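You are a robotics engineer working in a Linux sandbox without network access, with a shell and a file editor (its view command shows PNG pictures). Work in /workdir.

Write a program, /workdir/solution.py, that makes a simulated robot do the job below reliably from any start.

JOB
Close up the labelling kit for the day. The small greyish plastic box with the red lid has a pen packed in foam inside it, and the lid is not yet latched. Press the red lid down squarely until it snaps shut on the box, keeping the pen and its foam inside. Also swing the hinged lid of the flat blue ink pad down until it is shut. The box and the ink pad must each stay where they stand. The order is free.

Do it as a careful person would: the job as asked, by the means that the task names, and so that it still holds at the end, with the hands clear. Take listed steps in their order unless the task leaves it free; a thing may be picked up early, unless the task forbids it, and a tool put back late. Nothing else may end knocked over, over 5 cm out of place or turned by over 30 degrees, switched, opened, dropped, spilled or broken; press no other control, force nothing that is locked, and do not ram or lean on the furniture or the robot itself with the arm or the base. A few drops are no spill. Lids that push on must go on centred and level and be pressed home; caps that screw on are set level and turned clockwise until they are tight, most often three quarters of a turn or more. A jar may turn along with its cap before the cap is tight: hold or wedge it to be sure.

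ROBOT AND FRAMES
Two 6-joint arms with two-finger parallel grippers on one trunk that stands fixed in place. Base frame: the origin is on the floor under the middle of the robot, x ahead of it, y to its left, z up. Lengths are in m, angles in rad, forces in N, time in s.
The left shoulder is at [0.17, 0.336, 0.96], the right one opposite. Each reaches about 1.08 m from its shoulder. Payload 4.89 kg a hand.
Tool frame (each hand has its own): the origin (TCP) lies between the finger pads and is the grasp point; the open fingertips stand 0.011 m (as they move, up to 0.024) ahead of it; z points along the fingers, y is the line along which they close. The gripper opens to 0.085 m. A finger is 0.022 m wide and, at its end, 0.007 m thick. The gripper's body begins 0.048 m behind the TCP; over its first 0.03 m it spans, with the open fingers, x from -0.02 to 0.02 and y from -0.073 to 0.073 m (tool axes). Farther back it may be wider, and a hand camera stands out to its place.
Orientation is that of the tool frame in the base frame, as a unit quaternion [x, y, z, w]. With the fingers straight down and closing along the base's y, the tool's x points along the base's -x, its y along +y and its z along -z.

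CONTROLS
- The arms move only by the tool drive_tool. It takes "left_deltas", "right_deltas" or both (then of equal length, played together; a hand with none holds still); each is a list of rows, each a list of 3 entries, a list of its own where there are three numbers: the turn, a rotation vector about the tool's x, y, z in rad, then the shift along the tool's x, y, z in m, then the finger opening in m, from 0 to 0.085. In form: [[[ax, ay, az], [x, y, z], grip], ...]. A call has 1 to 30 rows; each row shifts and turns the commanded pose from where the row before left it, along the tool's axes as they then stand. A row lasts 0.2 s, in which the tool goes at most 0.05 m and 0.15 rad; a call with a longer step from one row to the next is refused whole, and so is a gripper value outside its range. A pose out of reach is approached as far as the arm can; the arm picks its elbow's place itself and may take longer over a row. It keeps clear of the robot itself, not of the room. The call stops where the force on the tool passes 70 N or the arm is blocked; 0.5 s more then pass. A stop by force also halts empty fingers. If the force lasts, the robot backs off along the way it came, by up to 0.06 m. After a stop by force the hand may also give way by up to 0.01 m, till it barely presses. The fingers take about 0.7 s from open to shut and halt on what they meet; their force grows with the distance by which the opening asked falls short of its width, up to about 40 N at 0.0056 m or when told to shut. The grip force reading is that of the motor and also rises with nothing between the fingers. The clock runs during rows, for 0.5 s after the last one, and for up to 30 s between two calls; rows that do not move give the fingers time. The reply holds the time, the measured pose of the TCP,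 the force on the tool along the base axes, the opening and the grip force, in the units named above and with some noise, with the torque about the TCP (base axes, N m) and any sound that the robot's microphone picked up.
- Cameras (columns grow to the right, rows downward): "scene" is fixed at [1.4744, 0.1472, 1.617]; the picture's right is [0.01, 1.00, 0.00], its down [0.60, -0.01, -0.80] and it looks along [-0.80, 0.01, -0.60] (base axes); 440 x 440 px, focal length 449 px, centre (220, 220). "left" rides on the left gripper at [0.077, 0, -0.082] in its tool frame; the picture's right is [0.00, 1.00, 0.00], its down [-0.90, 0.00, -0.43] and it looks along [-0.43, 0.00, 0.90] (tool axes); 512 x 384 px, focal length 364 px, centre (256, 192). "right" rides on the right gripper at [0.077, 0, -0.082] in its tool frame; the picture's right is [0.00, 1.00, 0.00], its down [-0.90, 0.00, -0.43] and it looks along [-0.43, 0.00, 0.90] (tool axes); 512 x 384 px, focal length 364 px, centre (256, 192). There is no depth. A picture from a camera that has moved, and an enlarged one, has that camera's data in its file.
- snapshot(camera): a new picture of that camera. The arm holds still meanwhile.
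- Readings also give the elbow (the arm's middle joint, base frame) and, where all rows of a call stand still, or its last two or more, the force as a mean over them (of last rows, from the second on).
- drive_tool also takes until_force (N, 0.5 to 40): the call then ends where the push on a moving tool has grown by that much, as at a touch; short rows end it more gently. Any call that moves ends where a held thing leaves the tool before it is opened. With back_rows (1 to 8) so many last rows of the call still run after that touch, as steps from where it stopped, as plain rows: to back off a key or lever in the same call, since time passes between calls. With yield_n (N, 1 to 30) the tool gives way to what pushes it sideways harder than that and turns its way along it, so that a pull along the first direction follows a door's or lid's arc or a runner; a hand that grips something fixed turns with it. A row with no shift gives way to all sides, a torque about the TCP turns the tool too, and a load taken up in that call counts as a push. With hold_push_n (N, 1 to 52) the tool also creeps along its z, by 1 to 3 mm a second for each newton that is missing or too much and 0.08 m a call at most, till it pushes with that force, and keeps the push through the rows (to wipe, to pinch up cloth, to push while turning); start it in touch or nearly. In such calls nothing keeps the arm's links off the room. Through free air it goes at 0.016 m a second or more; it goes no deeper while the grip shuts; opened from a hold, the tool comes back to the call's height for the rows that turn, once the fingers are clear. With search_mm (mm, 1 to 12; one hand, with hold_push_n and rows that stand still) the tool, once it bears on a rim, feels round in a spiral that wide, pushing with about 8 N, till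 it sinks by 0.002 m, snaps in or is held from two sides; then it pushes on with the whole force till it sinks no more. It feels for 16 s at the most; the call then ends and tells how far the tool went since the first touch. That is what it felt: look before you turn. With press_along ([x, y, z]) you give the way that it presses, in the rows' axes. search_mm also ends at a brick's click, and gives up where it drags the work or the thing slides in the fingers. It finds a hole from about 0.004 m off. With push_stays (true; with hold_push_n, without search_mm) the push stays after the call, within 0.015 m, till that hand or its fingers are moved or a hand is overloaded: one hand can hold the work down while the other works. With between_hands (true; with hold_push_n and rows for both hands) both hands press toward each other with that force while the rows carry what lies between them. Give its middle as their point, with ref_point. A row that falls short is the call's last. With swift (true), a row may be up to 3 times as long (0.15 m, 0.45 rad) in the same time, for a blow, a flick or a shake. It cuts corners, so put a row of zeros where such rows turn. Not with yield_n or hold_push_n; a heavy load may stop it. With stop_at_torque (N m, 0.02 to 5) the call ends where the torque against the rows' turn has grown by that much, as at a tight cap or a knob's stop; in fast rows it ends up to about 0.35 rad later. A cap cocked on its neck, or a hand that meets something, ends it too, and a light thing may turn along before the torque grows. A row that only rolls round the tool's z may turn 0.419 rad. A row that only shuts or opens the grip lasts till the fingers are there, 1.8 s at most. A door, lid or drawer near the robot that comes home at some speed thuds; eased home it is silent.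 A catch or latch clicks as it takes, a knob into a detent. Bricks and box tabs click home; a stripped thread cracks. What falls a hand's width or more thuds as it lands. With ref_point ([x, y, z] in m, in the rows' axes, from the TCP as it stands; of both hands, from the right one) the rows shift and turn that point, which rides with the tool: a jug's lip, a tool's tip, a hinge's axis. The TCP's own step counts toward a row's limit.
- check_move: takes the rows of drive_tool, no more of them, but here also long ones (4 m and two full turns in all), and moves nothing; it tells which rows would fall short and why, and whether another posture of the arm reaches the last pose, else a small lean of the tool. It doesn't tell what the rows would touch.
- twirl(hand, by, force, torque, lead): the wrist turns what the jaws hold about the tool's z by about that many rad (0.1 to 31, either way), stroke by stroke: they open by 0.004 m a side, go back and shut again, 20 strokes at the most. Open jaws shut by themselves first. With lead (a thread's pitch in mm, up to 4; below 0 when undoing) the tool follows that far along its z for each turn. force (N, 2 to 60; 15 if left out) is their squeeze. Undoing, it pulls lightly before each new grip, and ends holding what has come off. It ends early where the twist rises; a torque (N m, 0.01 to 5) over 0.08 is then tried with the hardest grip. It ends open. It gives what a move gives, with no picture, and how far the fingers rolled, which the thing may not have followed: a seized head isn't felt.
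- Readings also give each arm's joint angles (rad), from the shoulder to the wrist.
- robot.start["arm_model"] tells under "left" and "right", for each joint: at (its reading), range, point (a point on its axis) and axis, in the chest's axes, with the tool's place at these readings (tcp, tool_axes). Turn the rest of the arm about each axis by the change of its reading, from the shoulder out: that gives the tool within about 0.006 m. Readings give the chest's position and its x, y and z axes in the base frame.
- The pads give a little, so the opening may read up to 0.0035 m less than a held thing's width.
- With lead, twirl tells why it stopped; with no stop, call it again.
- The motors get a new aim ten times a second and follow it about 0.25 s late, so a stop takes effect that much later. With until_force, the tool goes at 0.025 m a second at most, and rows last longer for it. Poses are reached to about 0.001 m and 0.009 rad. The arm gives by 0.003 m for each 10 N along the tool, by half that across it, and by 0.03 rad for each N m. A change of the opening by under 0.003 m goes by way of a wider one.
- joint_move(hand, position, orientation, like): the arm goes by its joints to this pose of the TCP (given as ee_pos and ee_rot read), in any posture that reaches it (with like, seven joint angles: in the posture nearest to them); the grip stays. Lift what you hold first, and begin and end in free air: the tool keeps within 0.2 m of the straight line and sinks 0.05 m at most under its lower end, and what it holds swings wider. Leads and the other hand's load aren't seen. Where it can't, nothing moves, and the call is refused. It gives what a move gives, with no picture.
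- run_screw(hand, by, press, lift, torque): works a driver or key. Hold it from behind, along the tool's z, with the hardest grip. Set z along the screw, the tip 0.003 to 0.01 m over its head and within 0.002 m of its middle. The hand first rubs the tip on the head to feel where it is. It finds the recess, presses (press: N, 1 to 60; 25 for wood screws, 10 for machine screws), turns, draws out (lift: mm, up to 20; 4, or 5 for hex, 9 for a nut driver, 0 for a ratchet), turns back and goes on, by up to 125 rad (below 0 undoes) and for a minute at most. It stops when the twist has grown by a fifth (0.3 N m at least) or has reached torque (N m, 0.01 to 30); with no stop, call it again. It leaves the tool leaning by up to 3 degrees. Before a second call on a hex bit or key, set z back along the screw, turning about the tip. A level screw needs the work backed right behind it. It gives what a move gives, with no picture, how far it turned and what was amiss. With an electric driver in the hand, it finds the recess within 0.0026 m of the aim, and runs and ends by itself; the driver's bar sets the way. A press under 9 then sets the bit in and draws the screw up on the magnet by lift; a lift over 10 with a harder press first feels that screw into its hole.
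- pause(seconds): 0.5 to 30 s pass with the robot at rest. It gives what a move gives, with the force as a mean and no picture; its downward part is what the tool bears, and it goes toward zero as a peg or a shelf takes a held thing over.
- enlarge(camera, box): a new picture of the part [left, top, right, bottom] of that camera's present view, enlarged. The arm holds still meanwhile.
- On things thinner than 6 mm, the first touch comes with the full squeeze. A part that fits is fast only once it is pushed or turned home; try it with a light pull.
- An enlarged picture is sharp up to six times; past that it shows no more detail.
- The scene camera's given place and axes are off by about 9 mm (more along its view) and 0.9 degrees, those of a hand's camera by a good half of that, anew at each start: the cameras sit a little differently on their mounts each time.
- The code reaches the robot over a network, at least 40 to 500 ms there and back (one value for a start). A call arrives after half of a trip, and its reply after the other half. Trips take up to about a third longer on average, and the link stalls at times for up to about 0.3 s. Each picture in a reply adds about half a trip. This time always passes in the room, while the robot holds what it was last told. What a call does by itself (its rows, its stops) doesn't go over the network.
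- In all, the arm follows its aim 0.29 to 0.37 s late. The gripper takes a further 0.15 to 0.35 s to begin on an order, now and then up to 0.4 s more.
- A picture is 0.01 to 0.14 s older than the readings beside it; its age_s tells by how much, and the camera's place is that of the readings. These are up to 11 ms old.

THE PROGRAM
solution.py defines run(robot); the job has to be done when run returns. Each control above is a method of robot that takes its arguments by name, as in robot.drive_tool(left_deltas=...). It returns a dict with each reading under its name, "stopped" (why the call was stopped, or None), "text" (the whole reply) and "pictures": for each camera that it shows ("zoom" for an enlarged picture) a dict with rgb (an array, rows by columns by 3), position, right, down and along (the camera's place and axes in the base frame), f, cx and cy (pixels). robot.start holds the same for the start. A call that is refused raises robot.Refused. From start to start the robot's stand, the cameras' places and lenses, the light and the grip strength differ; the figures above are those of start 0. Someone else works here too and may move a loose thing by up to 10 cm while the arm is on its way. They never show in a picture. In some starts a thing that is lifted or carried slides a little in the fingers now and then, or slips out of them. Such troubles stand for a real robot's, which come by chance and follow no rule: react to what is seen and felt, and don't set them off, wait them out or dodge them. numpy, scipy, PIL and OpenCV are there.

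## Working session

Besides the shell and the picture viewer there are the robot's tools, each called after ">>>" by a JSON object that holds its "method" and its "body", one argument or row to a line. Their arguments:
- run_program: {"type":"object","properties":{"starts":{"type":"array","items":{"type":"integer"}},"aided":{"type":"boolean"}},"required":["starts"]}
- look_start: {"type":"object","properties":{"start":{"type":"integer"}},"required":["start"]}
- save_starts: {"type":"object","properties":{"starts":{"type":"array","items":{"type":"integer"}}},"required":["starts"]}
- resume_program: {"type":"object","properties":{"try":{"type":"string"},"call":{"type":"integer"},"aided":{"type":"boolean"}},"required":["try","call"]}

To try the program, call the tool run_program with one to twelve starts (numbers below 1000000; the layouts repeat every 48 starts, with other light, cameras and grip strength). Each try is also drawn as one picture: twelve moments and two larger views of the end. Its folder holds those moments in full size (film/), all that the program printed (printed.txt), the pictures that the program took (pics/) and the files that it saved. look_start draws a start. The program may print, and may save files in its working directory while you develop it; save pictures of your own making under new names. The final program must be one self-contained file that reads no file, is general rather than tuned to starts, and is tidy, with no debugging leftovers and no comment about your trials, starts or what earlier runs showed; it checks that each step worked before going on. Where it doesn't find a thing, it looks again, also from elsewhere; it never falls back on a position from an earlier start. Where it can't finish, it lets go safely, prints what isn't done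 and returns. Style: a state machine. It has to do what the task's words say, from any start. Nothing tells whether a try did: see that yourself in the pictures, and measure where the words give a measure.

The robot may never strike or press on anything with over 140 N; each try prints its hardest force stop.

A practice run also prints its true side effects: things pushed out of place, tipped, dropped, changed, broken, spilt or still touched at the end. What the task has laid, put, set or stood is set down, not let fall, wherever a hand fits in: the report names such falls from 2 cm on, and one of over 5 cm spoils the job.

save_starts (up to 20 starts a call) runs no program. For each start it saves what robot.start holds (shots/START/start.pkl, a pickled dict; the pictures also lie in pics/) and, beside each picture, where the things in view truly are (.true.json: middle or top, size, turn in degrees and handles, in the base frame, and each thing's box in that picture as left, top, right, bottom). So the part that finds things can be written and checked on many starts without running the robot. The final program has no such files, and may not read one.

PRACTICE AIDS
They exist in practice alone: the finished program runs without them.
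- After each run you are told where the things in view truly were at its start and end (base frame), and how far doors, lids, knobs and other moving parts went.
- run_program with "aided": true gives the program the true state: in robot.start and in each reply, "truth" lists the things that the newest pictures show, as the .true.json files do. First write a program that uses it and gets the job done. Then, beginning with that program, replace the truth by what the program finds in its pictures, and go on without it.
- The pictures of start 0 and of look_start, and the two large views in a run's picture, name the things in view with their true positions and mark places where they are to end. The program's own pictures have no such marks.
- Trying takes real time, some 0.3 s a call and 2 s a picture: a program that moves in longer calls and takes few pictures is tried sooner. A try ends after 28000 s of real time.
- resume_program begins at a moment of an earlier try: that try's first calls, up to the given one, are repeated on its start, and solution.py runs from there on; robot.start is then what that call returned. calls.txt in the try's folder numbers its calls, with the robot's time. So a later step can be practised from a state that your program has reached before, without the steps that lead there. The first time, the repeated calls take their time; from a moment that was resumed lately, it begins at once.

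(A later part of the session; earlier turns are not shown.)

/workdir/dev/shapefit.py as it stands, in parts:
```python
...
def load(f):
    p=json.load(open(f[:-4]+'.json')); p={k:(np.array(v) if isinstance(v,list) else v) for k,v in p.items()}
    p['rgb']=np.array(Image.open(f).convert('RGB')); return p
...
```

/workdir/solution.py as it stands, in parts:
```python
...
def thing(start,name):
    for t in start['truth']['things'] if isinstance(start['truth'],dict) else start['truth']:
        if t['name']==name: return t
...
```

View /workdir/dev/m.png

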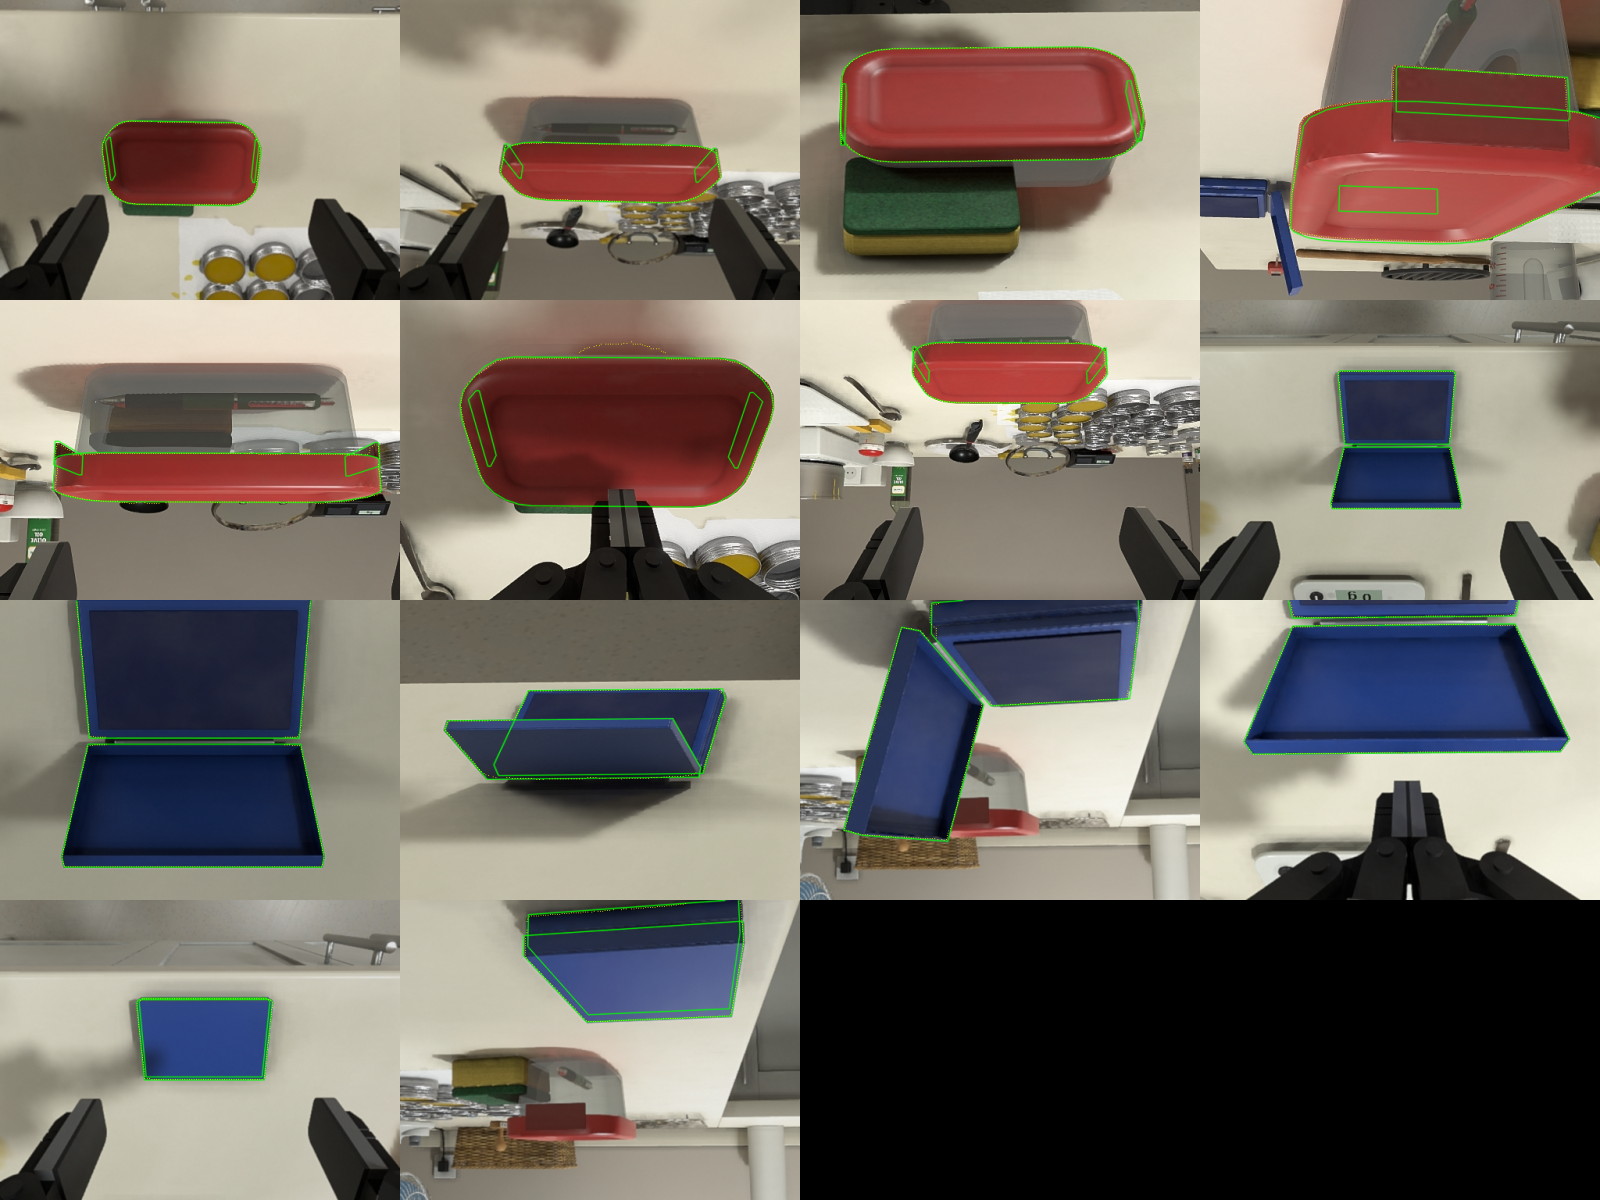

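```bash
cd /workdir && cat > dev/main.py <<'E'
"""Close up the labelling kit: snap the red lid onto its box and swing the ink pad shut.

Each of the two chores runs through the same state machine:

    SEARCH -> INSPECT -> APPROACH -> ACT -> VERIFY -> DONE

A state whose check fails hands back to an earlier one; after too many visits the
chore ends as FAILED. Things are found by fitting a model's outline to a patch of
their colour. All work is done with shut fingertips, so nothing is ever held.
"""

from collections import Counter
from dataclasses import dataclass
from enum import Enum, auto

import cv2
import numpy as np
from scipy.optimize import least_squares
from scipy.spatial.transform import Rotation

UP = np.array([0.0, 0.0, 1.0])
SIDES = {"left": 1.0, "right": -1.0}

# The hand; vectors are in its tool frame.
FINGERS_DOWN = np.diag([-1.0, 1.0, -1.0])
FINGERTIP = np.array([0.011, 0.0, 0.024])     # edge of the shut tips, lowest when the hand leans
CAMERA_PLACE = np.array([0.077, 0.0, -0.082])
SIGHT_LINE = np.array([-0.27, 0.0, 0.963])    # middle of the part of the picture free of fingers
FINGER_FREE_SHARE = 0.56                      # of a hand picture's rows, from the top
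SHUT, OPEN = 0.0, 0.085

# How far a hand camera may sit from its stated place (m) and axes (rad).
MOUNT_SPREAD = np.array([0.005, 0.005, 0.008, 0.009, 0.009, 0.009])
USUAL_COUNTER_HEIGHT = 0.9                    # only a first guess: the pictures settle it

PARKING_PLACE = np.array([0.45, 0.40, 1.20])  # of the left fingertip; the right one mirrors it
VIEW_DISTANCE = 0.30
VIEWS = np.radians([(0, 22), (32, 30), (0, 48), (-32, 30)])   # swing about the thing, lean
SEARCH_SPOTS = [(0.85, 0.15), (0.85, -0.15), (0.8, 0.45), (0.8, -0.45)]
WORK_LEANS = np.radians([6, 12, 20, 28, 36])

MOVED = 0.005                                 # a shift this large calls for a new approach
MAX_VISITS = 6                                # to any one state, for each chore


# ---------------------------------------------------------------- geometry

def about_z(angle):
    return Rotation.from_rotvec([0.0, 0.0, angle]).as_matrix()


def about_y(angle):
    return Rotation.from_rotvec([0.0, angle, 0.0]).as_matrix()


def hand_axes(heading, lean):
    """Tool axes with the fingers leaning from straight down toward the heading."""
    return about_z(heading) @ about_y(-lean) @ FINGERS_DOWN


def block(xs, ys, zs):
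    return np.array([[x, y, z] for x in xs for y in ys for z in zs])


def rounded_rectangle(half_x, half_y, radius, z):
    t = np.linspace(0.0, np.pi / 2, 6)
    corner = np.column_stack([half_x - radius * (1 - np.cos(t)),
                              half_y - radius * (1 - np.sin(t)), np.full(len(t), z)])
    return np.vstack([corner * [sx, sy, 1] for sx in (1, -1) for sy in (1, -1)])


@dataclass
class Pose:
    """Where a thing stands on the counter, how it is turned and how far its hinge is open."""
    place: np.ndarray
    yaw: float
    angle: float = 0.0

    def to_base(self, points):
        return points @ about_z(self.yaw).T + self.place


class BoxModel:
    """The red lid on its box; the origin is under its middle, y runs along it."""
    name = "box"
    middle = np.array([0.0, 0.0, 0.06])
    panel = np.array([0.0, 0.0, 0.064])       # the middle of the lid's sunken top
    yaws = np.radians(np.arange(-90, 90, 15))
    angles = [0.0]
    lid = [np.vstack([rounded_rectangle(0.049, 0.085, 0.03, 0.050),
                      rounded_rectangle(0.049, 0.085, 0.03, 0.0655),
                      rounded_rectangle(0.044, 0.080, 0.025, 0.068)]),
           block((-0.025, 0.025), (0.0835, 0.0855), (0.040, 0.060)),
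           block((-0.025, 0.025), (-0.0835, -0.0855), (0.040, 0.060))]

    @staticmethod
    def has_colour(hue, saturation):
        return ((hue < 14) | (hue > 335)) & (saturation > 0.42)

    def parts(self, pose):
        return [pose.to_base(part) for part in self.lid]


class PadModel:
    """The ink pad; the origin is under the hinge's middle, the pad lies toward -x."""
    name = "ink pad"
    middle = np.array([-0.018, 0.0, 0.025])
    hinge = np.array([0.0, 0.0, 0.008])
    lid_length, lid_depth = 0.074, 0.007
    yaws = np.radians(np.arange(-180, 180, 15))
    angles = np.radians([0, 35, 70, 105, 140])
    tray = block((-0.073, -0.003), (-0.0525, 0.0525), (0.0, 0.0112))
    lid = block((-lid_length, -0.002), (-0.0535, 0.0535), (0.0, lid_depth))

    @staticmethod
    def has_colour(hue, saturation):
        return (hue > 212) & (hue < 265) & (saturation > 0.33)

    def parts(self, pose):
        return [pose.to_base(self.tray),
                pose.to_base(self.lid @ about_y(pose.angle).T + self.hinge)]

    def lid_back(self, pose, radius, angle):
        """The point on the back of the lid at this radius, were it open by this angle."""
        return pose.to_base(about_y(angle) @ [-radius, 0.0, self.lid_depth] + self.hinge)


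# ---------------------------------------------------------------- seeing

class Patch:
    """A patch of a thing's colour in one picture."""

    def __init__(self, picture, area, coloured):
        self.picture = picture
        self.axes = np.column_stack([picture["right"], picture["down"], picture["along"]])
        self.centre = np.array([picture["cx"], picture["cy"]])
        contours, _ = cv2.findContours(area, cv2.RETR_EXTERNAL, cv2.CHAIN_APPROX_NONE)
        self.area = cv2.drawContours(np.zeros_like(area), contours, -1, 1, cv2.FILLED) > 0
        columns, rows = np.vstack(contours)[:, 0].T
        true_edge = ((np.minimum(columns, area.shape[1] - 1 - columns) > 2)
                     & (np.minimum(rows, area.shape[0] - 1 - rows) > 2) & coloured[rows, columns])
        edge = np.column_stack([columns, rows])[true_edge] + 0.5
        self.edge = edge[::1 + len(edge) // 150]

    def camera(self, mount):
        """The camera's place and axes, corrected by the error of its mount."""
        return (self.picture["position"] + self.axes @ mount[:3],
                self.axes @ Rotation.from_rotvec(mount[3:]).as_matrix())

    def outlines(self, parts, mount):
        position, axes = self.camera(mount)
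        for part in parts:
            local = (part - position) @ axes
            pixels = self.centre + self.picture["f"] * local[:, :2] / np.maximum(local[:, 2:], 0.01)
            yield pixels[cv2.convexHull(pixels.astype(np.float32), returnPoints=False)[:, 0]]

    def misfit(self, parts, mount):
        """Signed distances in pixels from the patch's edge to the model's outline."""
        distances = []
        for outline in self.outlines(parts, mount):
            sides = np.roll(outline, -1, axis=0) - outline
            normals = sides[:, ::-1] * [1, -1] / (np.linalg.norm(sides, axis=1)[:, None] + 1e-9)
            distances.append((self.edge @ normals.T - (normals * outline).sum(axis=1)).max(axis=1))
        return np.min(distances, axis=0) + 0.5

    def overlap(self, parts, mount):
        """Shared area of patch and model as a share of their joint area."""
        drawn = np.zeros(self.area.shape, np.uint8)
        for outline in self.outlines(parts, mount):
            corners = np.clip(outline - 0.5, -4000, 4000)
            cv2.fillConvexPoly(drawn, np.round(corners * 8).astype(np.int32), 1, shift=3)
        return ((drawn > 0) & self.area).sum() / ((drawn > 0) | self.area).sum()

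    def middle_at(self, height, mount):
        """Where the ray through the patch's middle meets this height, if it does."""
        position, axes = self.camera(mount)
        pixel = np.argwhere(self.area).mean(axis=0)[::-1] + 0.5
        ray = axes @ np.append((pixel - self.centre) / self.picture["f"], 1.0)
        reach = (height - position[2]) / ray[2]
        return position + reach * ray if 0.05 < reach < 2.5 else None


def find_patches(model, picture, camera):
    """The largest patches of the model's colour, after balancing the picture's white."""
    rgb = cv2.GaussianBlur(np.asarray(picture["rgb"], np.float32), (0, 0), 0.7)
    sample = rgb[::4, ::4].reshape(-1, 3)
    paleness = sample.min(axis=1)
    white = np.median(sample[paleness >= np.percentile(paleness, 75)], axis=0) + 1.0
    hue, saturation, value = cv2.split(cv2.cvtColor(rgb * white.mean() / white, cv2.COLOR_RGB2HSV))
    coloured = model.has_colour(hue, saturation) & (value > 20)
    if camera != "scene":
        coloured = coloured[:int(FINGER_FREE_SHARE * len(coloured))]
    gap = 5 if camera == "scene" else 13
    joined = cv2.morphologyEx(coloured.astype(np.uint8), cv2.MORPH_CLOSE, np.ones((gap, gap)))
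    _, labels, stats, _ = cv2.connectedComponentsWithStats(joined)
    sizes = stats[1:, cv2.CC_STAT_AREA]
    patches = [Patch(picture, (labels == k + 1).astype(np.uint8), coloured)
               for k in np.argsort(-sizes)[:3] if sizes[k] > 250]
    return [patch for patch in patches if len(patch.edge) > 30]


@dataclass
class Match:
    """A model fitted to patches; the overlap is that of the worst of them."""
    pose: Pose
    mount: np.ndarray
    patches: list
    overlap: float
    error: float


def fit(model, patches, guess, mount, height_spread, calibrate=False):
    """Refine a pose, and with calibrate the camera's mount, until the outlines agree."""
    def unpack(values):
        return Pose(values[:3], values[3], values[4]), values[5:] if calibrate else mount

    def residuals(values):
        pose, trial_mount = unpack(values)
        parts = model.parts(pose)
        edges = [np.arcsinh(patch.misfit(parts, trial_mount)) for patch in patches]
        beliefs = [(pose.place[2] - guess.place[2]) / height_spread, pose.angle - guess.angle]
        return np.concatenate(edges + [beliefs, trial_mount / MOUNT_SPREAD * calibrate])

    first = np.concatenate([guess.place, [guess.yaw, guess.angle], mount if calibrate else []])
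    scale = np.concatenate([[0.001] * 3, [0.02] * 2, MOUNT_SPREAD / 5])[:len(first)]
    result = least_squares(residuals, first, x_scale=scale, max_nfev=40, ftol=1e-4)
    pose, mount = unpack(result.x)
    parts = model.parts(pose)
    return Match(pose, mount, patches,
                 overlap=min(patch.overlap(parts, mount) for patch in patches),
                 error=max(np.median(np.abs(patch.misfit(parts, mount))) for patch in patches))


def locate(model, picture, camera, mount, height, height_spread, guess=None):
    """The best match of the model in one picture, or None if nothing there looks like it."""
    matches = []
    for patch in find_patches(model, picture, camera):
        middle = patch.middle_at(height + model.middle[2], mount)
        if middle is None:
            continue
        seeds = []
        for yaw in model.yaws:
            for angle in model.angles:
                seed = Pose(np.zeros(3), yaw, angle)
                seed.place = (middle - np.vstack(model.parts(seed)).mean(axis=0)) * [1, 1, 0] + height * UP
                seeds.append(seed)
        seeds.sort(key=lambda seed: -patch.overlap(model.parts(seed), mount))
        seeds = seeds[:5] + ([guess] if guess else [])
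        matches += [fit(model, [patch], seed, mount, height_spread) for seed in seeds]
    matches = [match for match in matches
               if match.overlap > 0.75 and abs(match.pose.place[2] - height) < 0.15]
    return min(matches, key=lambda match: match.error + 10 * (1 - match.overlap), default=None)


# ---------------------------------------------------------------- moving

class Rig:
    """The robot, its newest readings and the sounds it has heard."""

    def __init__(self, robot):
        self.robot = robot
        self.readings = robot.start
        self.sounds = []

    def drive(self, **arguments):
        self.readings = self.robot.drive_tool(**arguments)
        self.sounds.append(str(self.readings.get("heard", "")))
        return self.readings["stopped"] is None

    def snapshot(self, camera):
        reply = self.robot.snapshot(camera=camera)
        self.sounds.append(str(reply.get("heard", "")))
        return reply["pictures"][camera]

    def has_heard(self, sound):
        return any(sound in heard for heard in self.sounds)


class Arm:
    """One arm, steered by the edge of its shut fingertips."""

    def __init__(self, rig, hand):
        self.rig, self.hand = rig, hand
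        self.mount = np.zeros(6)
        start = rig.robot.start
        self.shoulder = (np.array(start["chest position"])
                         + np.array(start["arm_model"][hand]["point"][0]) @ start["chest axes"])

    @property
    def axes(self):
        return Rotation.from_quat(self.rig.readings[self.hand + "_ee_rot"]).as_matrix()

    @property
    def tip(self):
        return self.rig.readings[self.hand + "_ee_pos"] + self.axes @ FINGERTIP

    def heading_to(self, point):
        return np.arctan2(point[1] - self.shoulder[1], point[0] - self.shoulder[0])

    def rows(self, tips, axes, step, turn, grip=SHUT):
        """Rows that lead the fingertip through these points in straight lines."""
        now = self.axes
        position = np.array(self.rig.readings[self.hand + "_ee_pos"])
        rows = []
        for tip in tips:
            shift = tip - axes @ FINGERTIP - position
            twist = Rotation.from_matrix(now.T @ axes).as_rotvec()
            count = int(max(np.linalg.norm(shift) / step, np.linalg.norm(twist) / turn)) + 1
            for _ in range(count):
                rows.append([(twist / count).tolist(), (now.T @ shift / count).tolist(), grip])
                now = now @ Rotation.from_rotvec(twist / count).as_matrix()
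            position = position + shift
        return rows

    def can_reach(self, tips, axes):
        rows = self.rows(tips, axes, step=np.inf, turn=np.inf)
        reply = self.rig.robot.check_move(**{self.hand + "_deltas": rows})
        return "short" not in reply["text"]

    def run_rows(self, rows, **options):
        """True if all rows ran without a stop."""
        return all(self.rig.drive(**{self.hand + "_deltas": rows[k:k + 30]}, **options)
                   for k in range(0, len(rows), 30))

    def travel(self, tip, axes=None, grip=SHUT):
        """Move through free air and settle; True if the fingertip arrived."""
        axes = self.axes if axes is None else axes
        rest = [[[0, 0, 0], [0, 0, 0], grip]] * 2
        ran = self.run_rows(self.rows([tip], axes, step=0.04, turn=0.12, grip=grip) + rest)
        return ran and np.linalg.norm(self.tip - tip) < 0.006

    def feel(self, tips, step, force):
        """Move slowly through these points; True if something stopped the hand on the way."""
        rows = self.rows(tips, self.axes, step, turn=0.12)
        return not self.run_rows(rows, until_force=force)

    def press_down(self, force):
        """Bear straight down with this force for a moment."""
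        self.run_rows([[[0, 0, 0], [0, 0, 0], SHUT]] * 8,
                      hold_push_n=force, press_along=(self.axes.T @ -UP).tolist())

    def rise_to(self, height):
        if self.tip[2] < height - 0.005:
            self.travel(np.append(self.tip[:2], height))

    def look_at(self, point, heading, lean, distance=VIEW_DISTANCE):
        """A picture of the point from the hand camera, leaning further where reach is short."""
        for extra in np.radians([0, 8, 16, 24]):
            axes = hand_axes(heading, min(lean + extra, np.radians(52)))
            tip = point + axes @ (FINGERTIP - CAMERA_PLACE - distance * SIGHT_LINE)
            if self.can_reach([tip], axes):
                self.travel(tip, axes)
                return self.rig.snapshot(self.hand)
        return None

    def park(self, grip=SHUT):
        place = PARKING_PLACE * [1, SIDES[self.hand], 1]
        if grip == OPEN or np.linalg.norm(self.tip - place) > 0.02:
            self.travel(place, FINGERS_DOWN, grip)


# ---------------------------------------------------------------- the state machine

class State(Enum):
    SEARCH = auto()
    INSPECT = auto()
    APPROACH = auto()
    ACT = auto()
    VERIFY = auto()
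    DONE = auto()
    FAILED = auto()


class Chore:
    """The states that both chores share; a subclass says how to do and to check the work."""
    model = None
    goal = ""
    safe_height = 0.11                        # over the counter, clear of both things

    def __init__(self, rig, arms):
        self.rig, self.arms = rig, arms
        self.arm = None
        self.pose = None
        self.trouble = ""

    def work_heading(self):
        raise NotImplementedError

    def approach_points(self, lean):
        """Where the fingertip stops to look before it touches, in order."""
        raise NotImplementedError

    def is_finished(self):
        raise NotImplementedError

    def act(self):
        raise NotImplementedError

    def run(self):
        handlers = {State.SEARCH: self.search, State.INSPECT: self.inspect,
                    State.APPROACH: self.approach, State.ACT: self.act, State.VERIFY: self.verify}
        state, visits = State.SEARCH, Counter()
        while state in handlers:
            visits[state] += 1
            if visits[state] > MAX_VISITS:
                state = State.FAILED
                break
            try:
                state = handlers[state]()
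            except self.rig.robot.Refused as refusal:
                state = self.retry(State.SEARCH, f"a call was refused ({refusal})")
        self.back_off()
        return state is State.DONE

    def retry(self, state, trouble):
        self.trouble = trouble
        print(f"{self.model.name}: {trouble}")
        return state

    def back_off(self):
        if self.arm:
            self.arm.rise_to(self.pose.place[2] + self.safe_height)

    def middle(self):
        return self.pose.to_base(self.model.middle)

    def nearest_arm(self, point):
        return min(self.arms, key=lambda arm: np.linalg.norm(arm.shoulder - point))

    def see(self, picture, height_spread):
        """Match the thing in a picture from the working hand."""
        return picture and locate(self.model, picture, self.arm.hand, self.arm.mount,
                                  self.pose.place[2], height_spread, self.pose)

    def search_pictures(self):
        """Pictures to search, first from the scene camera and then from the hands."""
        yield "scene", np.zeros(6), self.rig.snapshot("scene")
        for spot in SEARCH_SPOTS:
            point = np.append(spot, USUAL_COUNTER_HEIGHT)
            arm = self.nearest_arm(point)
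            picture = arm.look_at(point, arm.heading_to(point), np.radians(25), distance=0.5)
            arm.park()
            if picture:
                yield arm.hand, arm.mount, picture

    def search(self):
        """Find the thing roughly and give the work to the nearer arm."""
        self.back_off()
        for arm in self.arms:
            arm.park()
        for camera, mount, picture in self.search_pictures():
            match = locate(self.model, picture, camera, mount, USUAL_COUNTER_HEIGHT, 0.01)
            if match:
                self.pose = match.pose
                self.arm = self.nearest_arm(self.middle())
                return State.INSPECT
        return self.retry(State.SEARCH, "it is not in sight")

    def inspect(self):
        """Measure the thing from several sides, and with it the hand camera's mount."""
        self.back_off()
        patches = []
        for swing, lean in VIEWS:
            heading = self.arm.heading_to(self.middle()) + swing
            match = self.see(self.arm.look_at(self.middle(), heading, lean), height_spread=0.01)
            if match:
                self.pose = match.pose
                patches += match.patches
        if len(patches) < 3:
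            return self.retry(State.SEARCH, "it is not where it was seen")
        match = fit(self.model, patches, self.pose, self.arm.mount, 0.05, calibrate=True)
        if match.overlap < 0.8 or match.error > 1.0 or np.any(abs(match.mount) > 4 * MOUNT_SPREAD):
            return self.retry(State.INSPECT, "the views of it disagree")
        self.pose, self.arm.mount = match.pose, match.mount
        return State.VERIFY if self.is_finished() else State.APPROACH

    def approach(self):
        """Bring the fingertip to the work, looking at each stop that the thing is still there."""
        self.back_off()
        for lean in WORK_LEANS:
            axes = hand_axes(self.work_heading(), lean)
            points = self.approach_points(lean)
            spare_reach = about_z(self.arm.heading_to(points[0])) @ [0.015, 0.0, 0.0]
            if self.arm.can_reach([point + spare_reach for point in points], axes):
                break
        else:
            return self.retry(State.SEARCH, "it is out of reach")
        for stop, point in enumerate(points):
            arrived = (self.arm.travel(point, axes) if stop == 0
                       else not self.arm.feel([point], step=0.005, force=4))
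            if not arrived:
                return self.retry(State.INSPECT, "the hand did not get to it")
            match = self.see(self.rig.snapshot(self.arm.hand), height_spread=0.0002)
            if not match:
                return self.retry(State.INSPECT, "it is not under the hand")
            shift = np.linalg.norm(match.pose.place - self.pose.place)
            turn = abs(np.sin(match.pose.yaw - self.pose.yaw))
            if shift > MOVED or turn > 0.1:
                self.pose = match.pose
                return self.retry(State.INSPECT, "it has moved")
        return State.ACT

    def verify(self):
        """Look at the result from the side, with the hand off the thing."""
        self.back_off()
        heading = self.arm.heading_to(self.middle()) - SIDES[self.arm.hand] * np.radians(30)
        picture = self.arm.look_at(self.middle(), heading, np.radians(40))
        match = self.see(picture, height_spread=0.0002)
        if not match or match.error > 1.5:
            return self.retry(State.INSPECT, "it does not look as it should")
        self.pose = match.pose
        if not self.is_finished():
            return self.retry(State.APPROACH, "it is not shut yet")
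        return State.DONE


class LatchBox(Chore):
    model = BoxModel()
    goal = "the red lid is latched on the box"
    forces = (12, 25, 45)

    def work_heading(self):
        return self.arm.heading_to(self.pose.place)

    def approach_points(self, lean):
        return [self.pose.to_base(self.model.panel) + 0.035 * UP]

    def is_finished(self):
        return self.rig.has_heard("snap")

    def act(self):
        """Touch the middle of the lid and press straight down until it snaps."""
        panel = self.pose.to_base(self.model.panel)
        touched = self.arm.feel([panel - 0.012 * UP], step=0.003, force=3)
        if not touched or abs(self.arm.tip[2] - panel[2]) > 0.008:
            return self.retry(State.INSPECT, "the finger did not meet the lid")
        for force in self.forces:
            self.arm.press_down(force)
            if self.is_finished():
                break
        return State.VERIFY


class ShutPad(Chore):
    model = PadModel()
    goal = "the ink pad is shut"
    radius = 0.057                            # from the hinge to where the finger pushes
    nearly_shut = np.radians(8)

    def work_heading(self):
        return self.pose.yaw

    def approach_points(self, lean):
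        """Over, and then down to, a point behind the lid where the leaning finger clears it."""
        rim = self.model.lid_back(self.pose, self.model.lid_length, self.pose.angle)
        push = self.model.lid_back(self.pose, self.radius, self.pose.angle)
        back = about_z(self.pose.yaw)[:, 0]
        overhang = (rim - push) @ back + (rim[2] - push[2]) * np.tan(lean)
        start = push + back * (max(overhang, 0.0) + 0.014 * np.sin(self.pose.angle))
        start[2] += 0.014 * max(np.cos(self.pose.angle), 0.0)
        return [np.append(start[:2], max(rim[2], start[2]) + 0.03), start]

    def is_finished(self):
        return abs(self.pose.angle) < np.radians(3)

    def act(self):
        """Push the lid along its arc, then ease it home until it bears on the pad."""
        count = int(abs(self.pose.angle - self.nearly_shut) / np.radians(4)) + 2
        arc = [self.model.lid_back(self.pose, self.radius, angle)
               for angle in np.linspace(self.pose.angle, self.nearly_shut, count)]
        if self.arm.feel(arc, step=0.005, force=5):
            return self.retry(State.INSPECT, "the lid was stopped on its way down")
        home = self.model.lid_back(self.pose, self.radius, 0.0)
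        touched = self.arm.feel([home - 0.008 * UP], step=0.0006, force=4)
        if not touched or abs(self.arm.tip[2] - home[2]) > 0.005:
            return self.retry(State.INSPECT, "the lid did not come home under the finger")
        return State.VERIFY


def run(robot):
    rig = Rig(robot)
    arms = [Arm(rig, hand) for hand in SIDES]
    for chore in (LatchBox(rig, arms), ShutPad(rig, arms)):
        if chore.run():
            print(f"Done: {chore.goal}.")
        else:
            print(f"NOT done: could not make sure that {chore.goal}; {chore.trouble}.")
    for arm in arms:
        arm.park(OPEN)
E
cat > dev/scene_eval.py <<'E'
import sys,pickle,json,time,numpy as np
sys.path.insert(0,'dev')
from main import *
for M in (BoxModel(),PadModel()):
    E=[]
    for s in range(48):
        d=pickle.load(open(f'shots/{s}/start.pkl','rb'))
        t={x['name']:x for x in json.load(open(f'shots/{s}/pics/000_scene.true.json'))['things']}
        piv=np.array(t['ink pad lid']['pivot']); tru=piv*[1,1,0]+[0,0,0.9]+([0.06,0.32,0] if M.name=='box' else 0)
        t0=time.time(); m=locate(M,d['pictures']['scene'],'scene',np.zeros(6),0.9,0.01); dt=time.time()-t0
        if m is None: print(M.name,s,'NONE'); continue
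        e=(m.pose.place-tru)*1000; E.append(np.r_[e,np.degrees(m.pose.yaw),np.degrees(m.pose.angle),m.overlap,m.error,dt])
        if np.linalg.norm(e)>45 or m.overlap<0.88 or abs(np.degrees(m.pose.yaw))>6: print(M.name,s,E[-1].round(2))
    E=np.array(E); np.set_printoptions(suppress=True); print(M.name,'mean',E.mean(0).round(2),'sd',E.std(0).round(2),'\nmin',E.min(0).round(2),'max',E.max(0).round(2))
E
python3 dev/scene_eval.py
cat > dev/e8.py <<'E'
def run(robot):
    for rows in ([[[0,0,0],[-0.1,0,0],0.0]], [[[0,0,0],[-0.6,0,0],0.0]], [[[0,0,0],[0,-0.4,0],0.0]],[[[0,0,0],[0.4,0,0.3],0.0]],[[[0,0,3.0],[0,0,0],0.0]]*2):
        o=robot.check_move(left_deltas=rows); print({k:v for k,v in o.items() if k!='pictures'}); print()
E
cp dev/e8.py solution.py
```

```text
box 0 [-29.49 -12.51 -33.75   0.43   0.     0.95   0.33   0.06]
box 8 [-11.76  11.28 -46.2   -0.27   0.     0.89   0.51   0.07]
box 12 [  0.59  13.04 -49.8    0.14   0.     0.95   0.4    0.06]
box 15 [-18.12  41.65 -17.44   0.09   0.     0.9    0.54   0.06]
box mean [ -2.37  -1.82 -16.48   0.19   0.     0.96   0.41   0.07] sd [12.12 15.28 11.    0.64  0.    0.02  0.11  0.02] 
min [-29.49 -36.44 -49.8   -1.06   0.     0.89   0.28   0.04] max [21.97 41.65  4.56  1.48  0.    0.98  0.68  0.13]
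ink pad 3 [-23.97 -32.56 -18.3  -98.31  67.58   0.8    1.28   0.09]
ink pad 8 [ -6.91 -11.91 -27.77  -1.23 106.75   0.82   0.57   0.09]
ink pad 10 [-40.06  22.92 -25.22  78.96  42.49   0.76   1.95   0.09]
ink pad 12 [ -4.15   4.29 -46.57  -0.73 105.1    0.92   0.39   0.11]
ink pad 14 [-37.05 -14.91 -10.03  -0.65 107.35   0.87   0.4    0.1 ]
ink pad 15 [-26.3   32.1  -19.6    2.49  -5.64   0.87   1.17   0.11]
ink pad 16 [ 27.25 -24.45 -28.98   1.47 105.04   0.91   0.5    0.09]
ink pad 18 [-2.87 27.61 -4.24 77.12 35.67  0.75  2.09  0.1 ]
ink pad 20 [-10.56  19.33 -24.89  83.19 142.17   0.79   1.22   0.09]
ink pad 22 [ 13.22 -26.58 -36.41  -0.98 103.35   0.91   0.35   0.08]
ink pad 23 [-15.13  16.05  -8.95  74.59  35.08   0.75   2.16   0.09]
ink pad 25 [ 8.45  1.17 -0.34  8.19 94.37  0.87  0.85  0.08]
ink pad 26 [ -9.11  -2.43 -19.08   1.03 106.76   0.87   0.35   0.11]
ink pad 28 [ 0.31 21.    5.21  6.95 95.71  0.88  0.64  0.08]
ink pad 30 [-11.6    1.8  -26.16  82.9  141.16   0.76   1.39   0.1 ]
ink pad 31 [ -4.02 -42.92 -21.69   0.63 106.12   0.9    0.41   0.12]
ink pad 35 [19.28  7.7  17.09  8.55 94.2   0.88  0.62  0.1 ]
ink pad 37 [ -5.73  -8.45  -5.3   -0.68 -11.68   0.86   0.53   0.12]
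ink pad 41 [-49.03  49.66 -52.46 -85.91 151.56   0.84   1.23   0.11]
ink pad 43 [  7.41  19.4  -15.77   7.22  94.73   0.86   0.96   0.08]
ink pad 47 [ 10.41 -46.27  -3.41   0.73 107.06   0.88   0.34   0.1 ]
ink pad mean [ -5.52  -3.08 -17.24   5.22  94.93   0.89   0.6    0.1 ] sd [15.68 18.29 13.11 31.47 34.09  0.05  0.48  0.02] 
min [-49.03 -46.27 -52.46 -98.31 -15.26   0.75   0.17   0.07] max [ 27.25  49.66  17.09  83.19 151.56   0.95   2.16   0.15]
```

>>> {"method": "run_program", "body": {
  "starts": [2]
}}

```text
start 2: the program ran to its end; ended at 0 s after 5 calls; force stops 0; side effects: none; picture: runs/011_start2/film.png
truly, at the start (base frame, m): food box middle [0.87, 0.2, 0.931], turned -90.0 degrees; ink pad lid middle [0.826, -0.12, 0.943], turned to 105.1 degrees (shut 0.0, open 180.0); ink pad middle [0.774, -0.12, 0.907], turned -90.0 degrees; lid middle [0.869, 0.2, 0.959], turned -90.0 degrees; pen middle [0.87, 0.2, 0.911], turned -90.0 degrees
truly, at the end (base frame, m): food box middle [0.87, 0.2, 0.931], turned -90.0 degrees; ink pad lid middle [0.826, -0.12, 0.943], turned to 105.1 degrees (shut 0.0, open 180.0); ink pad middle [0.774, -0.12, 0.907], turned -90.0 degrees; lid middle [0.869, 0.2, 0.959], turned -90.0 degrees; pen middle [0.87, 0.2, 0.911], turned -90.0 degrees
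truly, parts that move: ink pad lid turns from 0 (shut) to 180 (open) degrees: 105.1 at the start, 105.1 to 105.1 on the way, 105.1 at the end
{'stopped': None, 'text': 'every row is in reach', 'every row is in reach': ''}

{'stopped': None, 'text': 'left hand would fall short: row 1 (row 1: joint 3 at its end (1 is at the shoulder); short by 0.291 m and 0.0 rad; no clear posture reaches the last pose from here)', 'left hand would fall short': 'row 1 (row 1: joint 3 at its end (1 is at the shoulder); short by 0.291 m and 0.0 rad; no clear posture reaches the last pose from here)'}

{'stopped': None, 'text': 'left hand would fall short: row 1 (row 1: the arm would meet the other arm; short by 0.078 m and 0.0 rad; no clear posture reaches the last pose from here; it does with the tool turned by [-0.524, 0.0, 0.0] rad about the base axes)', 'left hand would fall short': 'row 1 (row 1: the arm would meet the other arm; short by 0.078 m and 0.0 rad; no clear posture reaches the last pose from here; it does with the tool turned by [-0.524, 0.0, 0.0] rad about the base axes)'}

{'stopped': None, 'text': 'every row is in reach', 'every row is in reach': ''}

{'stopped': None, 'text': 'left hand would fall short: row 2 (row 2: joint 6 at its end (1 is at the shoulder); short by 0.001 m and 2.758 rad; another posture of the arm reaches the last pose)', 'left hand would fall short': 'row 2 (row 2: joint 6 at its end (1 is at the shoulder); short by 0.001 m and 2.758 rad; another posture of the arm reaches the last pose)'}
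```

```bash
cd /workdir && python3 - <<'E'
import re
s=open('dev/main.py').read()
s=s.replace('''    if camera != "scene":
        coloured = coloured[:int(FINGER_FREE_SHARE * len(coloured))]
''','''    # Blurred edge pixels count where they have half the tint of their coloured neighbours.
    tint = rgb * white.mean() / white @ model.tint
    beside = cv2.dilate((tint * coloured).astype(np.float32), np.ones((5, 5)))
    coloured |= (beside > 0) & (tint > beside / 2)
    if camera != "scene":
        coloured = coloured[:int(FINGER_FREE_SHARE * len(coloured))]
''')
s=s.replace('''    hue, saturation, value = cv2.split(cv2.cvtColor(rgb * white.mean() / white, cv2.COLOR_RGB2HSV))
''','''    rgb *= white.mean() / white
    hue, saturation, value = cv2.split(cv2.cvtColor(rgb, cv2.COLOR_RGB2HSV))
''').replace("tint = rgb * white.mean() / white @ model.tint","tint = rgb @ model.tint")
s=s.replace('''    name = "box"
''','''    name = "box"
    tint = np.array([1.0, -0.5, -0.5])
''').replace('''    name = "ink pad"
''','''    name = "ink pad"
    tint = np.array([-0.5, -0.5, 1.0])
''')
old=s[s.index("        seeds = []\n"):s.index("        matches += [fit(model")]
s=s.replace(old,'''        seeds = [guess] if guess else []
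        for angle in model.angles:
            turned = [Pose(np.zeros(3), yaw, angle) for yaw in model.yaws]
            for seed in turned:
                offset = middle - np.vstack(model.parts(seed)).mean(axis=0)
                seed.place = np.append(offset[:2], height)
            seeds += sorted(turned, key=lambda seed: -patch.overlap(model.parts(seed), mount))[:4]
''')
s=s.replace('''    overlap: float
    error: float
''','''    overlap: float
    error: float

    @property
    def cost(self):
        return self.error + 10 * (1 - self.overlap)
''').replace("key=lambda match: match.error + 10 * (1 - match.overlap)","key=lambda match: match.cost")
old=s[s.index("        patches = []\n        for swing"):s.index("        if match.overlap < 0.8 or")]
s=s.replace(old,'''        matches = []
        for swing, lean in VIEWS:
            heading = self.arm.heading_to(self.middle()) + swing
            match = self.see(self.arm.look_at(self.middle(), heading, lean), height_spread=0.01)
            if match:
                self.pose = match.pose
                matches.append(match)
        if len(matches) < 3:
            return self.retry(State.SEARCH, "it is not where it was seen")
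        patches = [match.patches[0] for match in matches]
        guess = min(matches, key=lambda match: match.cost).pose
        match = fit(self.model, patches, guess, self.arm.mount, height_spread=0.05, calibrate=True)
''')
s=s.replace('''        return "short" not in reply["text"]''','''        return "fall short" not in reply["text"]''')
open('dev/main.py','w').write(s)
E
python3 dev/scene_eval.py
cat > dev/log.py <<'E'


# ---- practice logging
np.set_printoptions(suppress=True, precision=1, linewidth=200)
_T={}
def _note(o):
    for t in o.get('truth',[]) or []: _T[t['name']]=t
def _err(model,pose):
    if model.name=='box' and 'food box' in _T:
        t=_T['food box']; tru=np.array(t['centre'][:2]+[0.9]); y=t['yaw']+90; a=0
    elif model.name!='box' and 'ink pad lid' in _T:
        t=_T['ink pad lid']; tru=np.array(t['pivot'][:2]+[0.9]); y=np.degrees(np.arctan2(-t['axis'][0],t['axis'][1])); a=t['now']
    else: return f"at {pose.place*1000} yaw {np.degrees(pose.yaw):.1f} ang {np.degrees(pose.angle):.1f}"
    return f"tru {tru*1000} err {(pose.place-tru)*1000} yaw {np.degrees(pose.yaw):.1f}/{y:.0f} ang {np.degrees(pose.angle):.1f}/{a}"
_locate=locate
def locate(model,picture,camera,*a,**k):
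    m=_locate(model,picture,camera,*a,**k)
    print('   see',camera,None if m is None else f"{_err(model,m.pose)} ov {m.overlap:.2f} e {m.error:.2f}")
    return m
_fit=fit
def fit(model,*a,**k):
    m=_fit(model,*a,**k)
    if k.get('calibrate'): print('   JOINT',model.name,_err(model,m.pose),f"ov {m.overlap:.2f} e {m.error:.2f} mount {m.mount*1000}")
    return m
_drive=Rig.drive
def _d(self,**k):
    ok=_drive(self,**k); o=self.readings; _note(o); h='left' if 'left_deltas' in k else 'right'
    if len(k)>1 or not ok or o.get('heard') or 'out of reach' in o['text']:
        tip=np.array(o[h+'_ee_pos'])+Rotation.from_quat(o[h+'_ee_rot']).as_matrix()@FINGERTIP
        print('   drive',o['time_s'],h,tip*1000,o[h+'_wrist_force'],[x for x in k if 'deltas' not in x],(o['stopped'] or '')[:70],o.get('heard',''),'OUT OF REACH' if 'out of reach' in o['text'] else '')
    return ok
Rig.drive=_d
def _s(self,camera):
    reply=self.robot.snapshot(camera=camera); _note(reply); self.sounds.append(str(reply.get("heard",""))); return reply["pictures"][camera]
Rig.snapshot=_s
def _wrap(cls,name):
    f=getattr(cls,name)
    def g(self):
        print(self.rig.readings['time_s'],self.model.name,name); return f(self)
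    setattr(cls,name,g)
for _n in('search','inspect','approach','verify'): _wrap(Chore,_n)
_wrap(LatchBox,'act'); _wrap(ShutPad,'act')
E
cat dev/main.py dev/log.py > solution.py
```

```text
box mean [-2.5  -0.24 -7.43  0.05  0.    0.97  0.33  0.05] sd [10.65  9.61 10.38  0.58  0.    0.01  0.07  0.02] 
min [-24.02 -25.23 -40.55  -1.22   0.     0.92   0.22   0.04] max [20.22 29.36 14.58  1.09  0.    0.98  0.55  0.15]
ink pad 8 [  3.44 -17.86  -8.97  -0.66 105.34   0.86   0.34   0.28]
ink pad 33 [ -72.6     1.1    -3.85 -180.12    7.92    0.9     0.38    0.34]
ink pad mean [ -3.41   1.42  -0.73  -3.31 100.75   0.93   0.33   0.3 ] sd [16.1  10.4  10.34 25.8  20.91  0.02  0.07  0.03] 
min [ -72.6   -23.57  -26.58 -180.12   -6.35    0.86    0.23    0.21] max [ 27.19  21.95  18.73   2.   106.82   0.95   0.55   0.37]
```

>>> {"method": "run_program", "body": {
  "starts": [0],
  "aided": true
}}

```text
start 0: the program ran to its end; ended at 88 s after 53 calls; force stops 0; side effects: none; picture: runs/012_start0/film.png
truly, at the start (base frame, m): food box middle [0.92, 0.2, 0.931], turned -90.0 degrees; ink pad lid middle [0.876, -0.12, 0.943], turned to 105.1 degrees (shut 0.0, open 180.0)
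truly, at the end (base frame, m): food box middle [0.92, 0.199, 0.931], turned -90.0 degrees; ink pad lid middle [0.821, -0.12, 0.914], turned to -0.0 degrees (shut 0.0, open 180.0)
truly, parts that move: ink pad lid turns from 0 (shut) to 180 (open) degrees: 105.1 at the start, -0 to 105.1 on the way, -0 at the end; kitchen scale tare button slides from 0 (shut) to 2 (open) mm: -0 at the start, -0 to -0 on the way, -0 at the end; right stock cupboard door turns from 0 (shut) to 108 (open) degrees: 0 at the start, 0 to 0 on the way, 0 at the end
   see scene tru [920. 200. 900.] err [-14.2 -13.  -15.6] yaw 0.7/0 ang 0.0/0 ov 0.97 e 0.22
5.0 box inspect
   see left tru [920. 200. 900.] err [ 3.4  5.  -4.9] yaw -0.9/0 ang 0.0/0 ov 0.99 e 0.34
   see left tru [920. 200. 900.] err [ 0.2  5.1 -4.8] yaw -0.9/0 ang 0.0/0 ov 0.98 e 0.30
   see left tru [920. 200. 900.] err [ 5.7  4.5 -4.6] yaw -1.0/0 ang 0.0/0 ov 0.98 e 0.48
   see left tru [920. 200. 900.] err [ 6.3  3.2 -5. ] yaw -0.6/0 ang 0.0/0 ov 0.96 e 0.45
   JOINT box tru [920. 200. 900.] err [ 1.5 -1.1  0.7] yaw 0.1/0 ang 0.0/0 ov 0.96 e 0.30 mount [ -3.7   5.5  -4.    4.2  -5.5 -14.7]
19.9 box approach
   see left tru [920. 200. 900.] err [ 1.9 -1.2  1.5] yaw -0.0/0 ang 0.0/0 ov 0.99 e 0.57
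23.9 box act
   drive 28.5 left [923.7 199.5 963.6] [0.3, -0.1, 1.1] ['until_force'] stopped in row 15 (left hand): the force on the tool changed by as muc snap 
   drive 31.1 left [923.9 199.  963.1] [1.1, 0.9, 11.9] ['hold_push_n', 'press_along']   
31.1 box verify
   see left tru [920. 199. 900.] err [ 1.6 -0.7  0.7] yaw 0.2/0 ang 0.0/0 ov 0.96 e 0.31
Done: the red lid is latched on the box.
35.8 ink pad search
   see scene tru [ 860. -120.  900.] err [ -3.1 -13.5  -5.6] yaw 1.3/-0 ang 104.7/105.1 ov 0.92 e 0.54
39.7 ink pad inspect
   see right tru [ 860. -120.  900.] err [-0.8 -5.1 11. ] yaw 0.5/-0 ang 104.5/105.1 ov 0.98 e 0.27
   see right tru [ 860. -120.  900.] err [ 1.8 -5.8  9.5] yaw -0.3/-0 ang 104.3/105.1 ov 0.97 e 0.24
   see right tru [ 860. -120.  900.] err [-4.8 -6.4  8.8] yaw 0.3/-0 ang 104.7/105.1 ov 0.98 e 0.19
   see right tru [ 860. -120.  900.] err [-4.  -2.2 10.3] yaw -0.1/-0 ang 103.2/105.1 ov 0.97 e 0.27
   JOINT ink pad tru [ 860. -120.  900.] err [ 1.9 -0.   2.3] yaw 0.1/-0 ang 103.6/105.1 ov 0.97 e 0.41 mount [ 2.9 -2.3  9.1  4.4  2.3  0.1]
55.8 ink pad approach
   see right tru [ 860. -120.  900.] err [ 1.1 -0.5  1.9] yaw -0.1/-0 ang 104.9/105.1 ov 0.95 e 0.25
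   drive 63.8 right [ 903.7 -121.1  963.2] [-0.8, 0.5, 0.4] ['until_force']   
   see right tru [ 860. -120.  900.] err [ 1.2 -0.4  1.5] yaw -0.2/-0 ang 105.0/105.1 ov 0.96 e 0.34
63.8 ink pad act
   drive 71.7 right [ 805.7 -120.7  925.3] [0.5, 0.3, -0.2] ['until_force']   
   drive 76.6 right [ 804.3 -120.3  915.3] [-0.4, 0.0, 1.1] ['until_force'] stopped in row 21 (right hand): the force on the tool changed by as mu thud 
76.6 ink pad verify
   see right tru [ 859. -120.  900.] err [-74.3  -0.    2.3] yaw -179.8/-0 ang -0.7/-0.0 ov 0.97 e 0.27
Done: the ink pad is shut.
```

```bash
cd /workdir && d=$(ls -d runs/* | tail -1); cat $d/printed.txt | cut -c1-200
```

```text
0.0 box search
   see scene tru [920. 200. 900.] err [-14.2 -13.  -15.6] yaw 0.7/0 ang 0.0/0 ov 0.97 e 0.22
5.0 box inspect
   see left tru [920. 200. 900.] err [ 3.4  5.  -4.9] yaw -0.9/0 ang 0.0/0 ov 0.99 e 0.34
   see left tru [920. 200. 900.] err [ 0.2  5.1 -4.8] yaw -0.9/0 ang 0.0/0 ov 0.98 e 0.30
   see left tru [920. 200. 900.] err [ 5.7  4.5 -4.6] yaw -1.0/0 ang 0.0/0 ov 0.98 e 0.48
   see left tru [920. 200. 900.] err [ 6.3  3.2 -5. ] yaw -0.6/0 ang 0.0/0 ov 0.96 e 0.45
   JOINT box tru [920. 200. 900.] err [ 1.5 -1.1  0.7] yaw 0.1/0 ang 0.0/0 ov 0.96 e 0.30 mount [ -3.7   5.5  -4.    4.2  -5.5 -14.7]
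19.9 box approach
   see left tru [920. 200. 900.] err [ 1.9 -1.2  1.5] yaw -0.0/0 ang 0.0/0 ov 0.99 e 0.57
23.9 box act
   drive 28.5 left [923.7 199.5 963.6] [0.3, -0.1, 1.1] ['until_force'] stopped in row 15 (left hand): the force on the tool changed by as muc snap 
   drive 31.1 left [923.9 199.  963.1] [1.1, 0.9, 11.9] ['hold_push_n', 'press_along']   
31.1 box verify
   see left tru [920. 199. 900.] err [ 1.6 -0.7  0.7] yaw 0.2/0 ang 0.0/0 ov 0.96 e 0.31
Done: the red lid is latched on the box.
35.8 ink pad search
   see scene tru [ 860. -120.  900.] err [ -3.1 -13.5  -5.6] yaw 1.3/-0 ang 104.7/105.1 ov 0.92 e 0.54
39.7 ink pad inspect
   see right tru [ 860. -120.  900.] err [-0.8 -5.1 11. ] yaw 0.5/-0 ang 104.5/105.1 ov 0.98 e 0.27
   see right tru [ 860. -120.  900.] err [ 1.8 -5.8  9.5] yaw -0.3/-0 ang 104.3/105.1 ov 0.97 e 0.24
   see right tru [ 860. -120.  900.] err [-4.8 -6.4  8.8] yaw 0.3/-0 ang 104.7/105.1 ov 0.98 e 0.19
   see right tru [ 860. -120.  900.] err [-4.  -2.2 10.3] yaw -0.1/-0 ang 103.2/105.1 ov 0.97 e 0.27
   JOINT ink pad tru [ 860. -120.  900.] err [ 1.9 -0.   2.3] yaw 0.1/-0 ang 103.6/105.1 ov 0.97 e 0.41 mount [ 2.9 -2.3  9.1  4.4  2.3  0.1]
55.8 ink pad approach
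   see right tru [ 860. -120.  900.] err [ 1.1 -0.5  1.9] yaw -0.1/-0 ang 104.9/105.1 ov 0.95 e 0.25
   drive 63.8 right [ 903.7 -121.1  963.2] [-0.8, 0.5, 0.4] ['until_force']   
   see right tru [ 860. -120.  900.] err [ 1.2 -0.4  1.5] yaw -0.2/-0 ang 105.0/105.1 ov 0.96 e 0.34
63.8 ink pad act
   drive 71.7 right [ 805.7 -120.7  925.3] [0.5, 0.3, -0.2] ['until_force']   
   drive 76.6 right [ 804.3 -120.3  915.3] [-0.4, 0.0, 1.1] ['until_force'] stopped in row 21 (right hand): the force on the tool changed by as mu thud 
76.6 ink pad verify
   see right tru [ 859. -120.  900.] err [-74.3  -0.    2.3] yaw -179.8/-0 ang -0.7/-0.0 ov 0.97 e 0.27
Done: the ink pad is shut.
```

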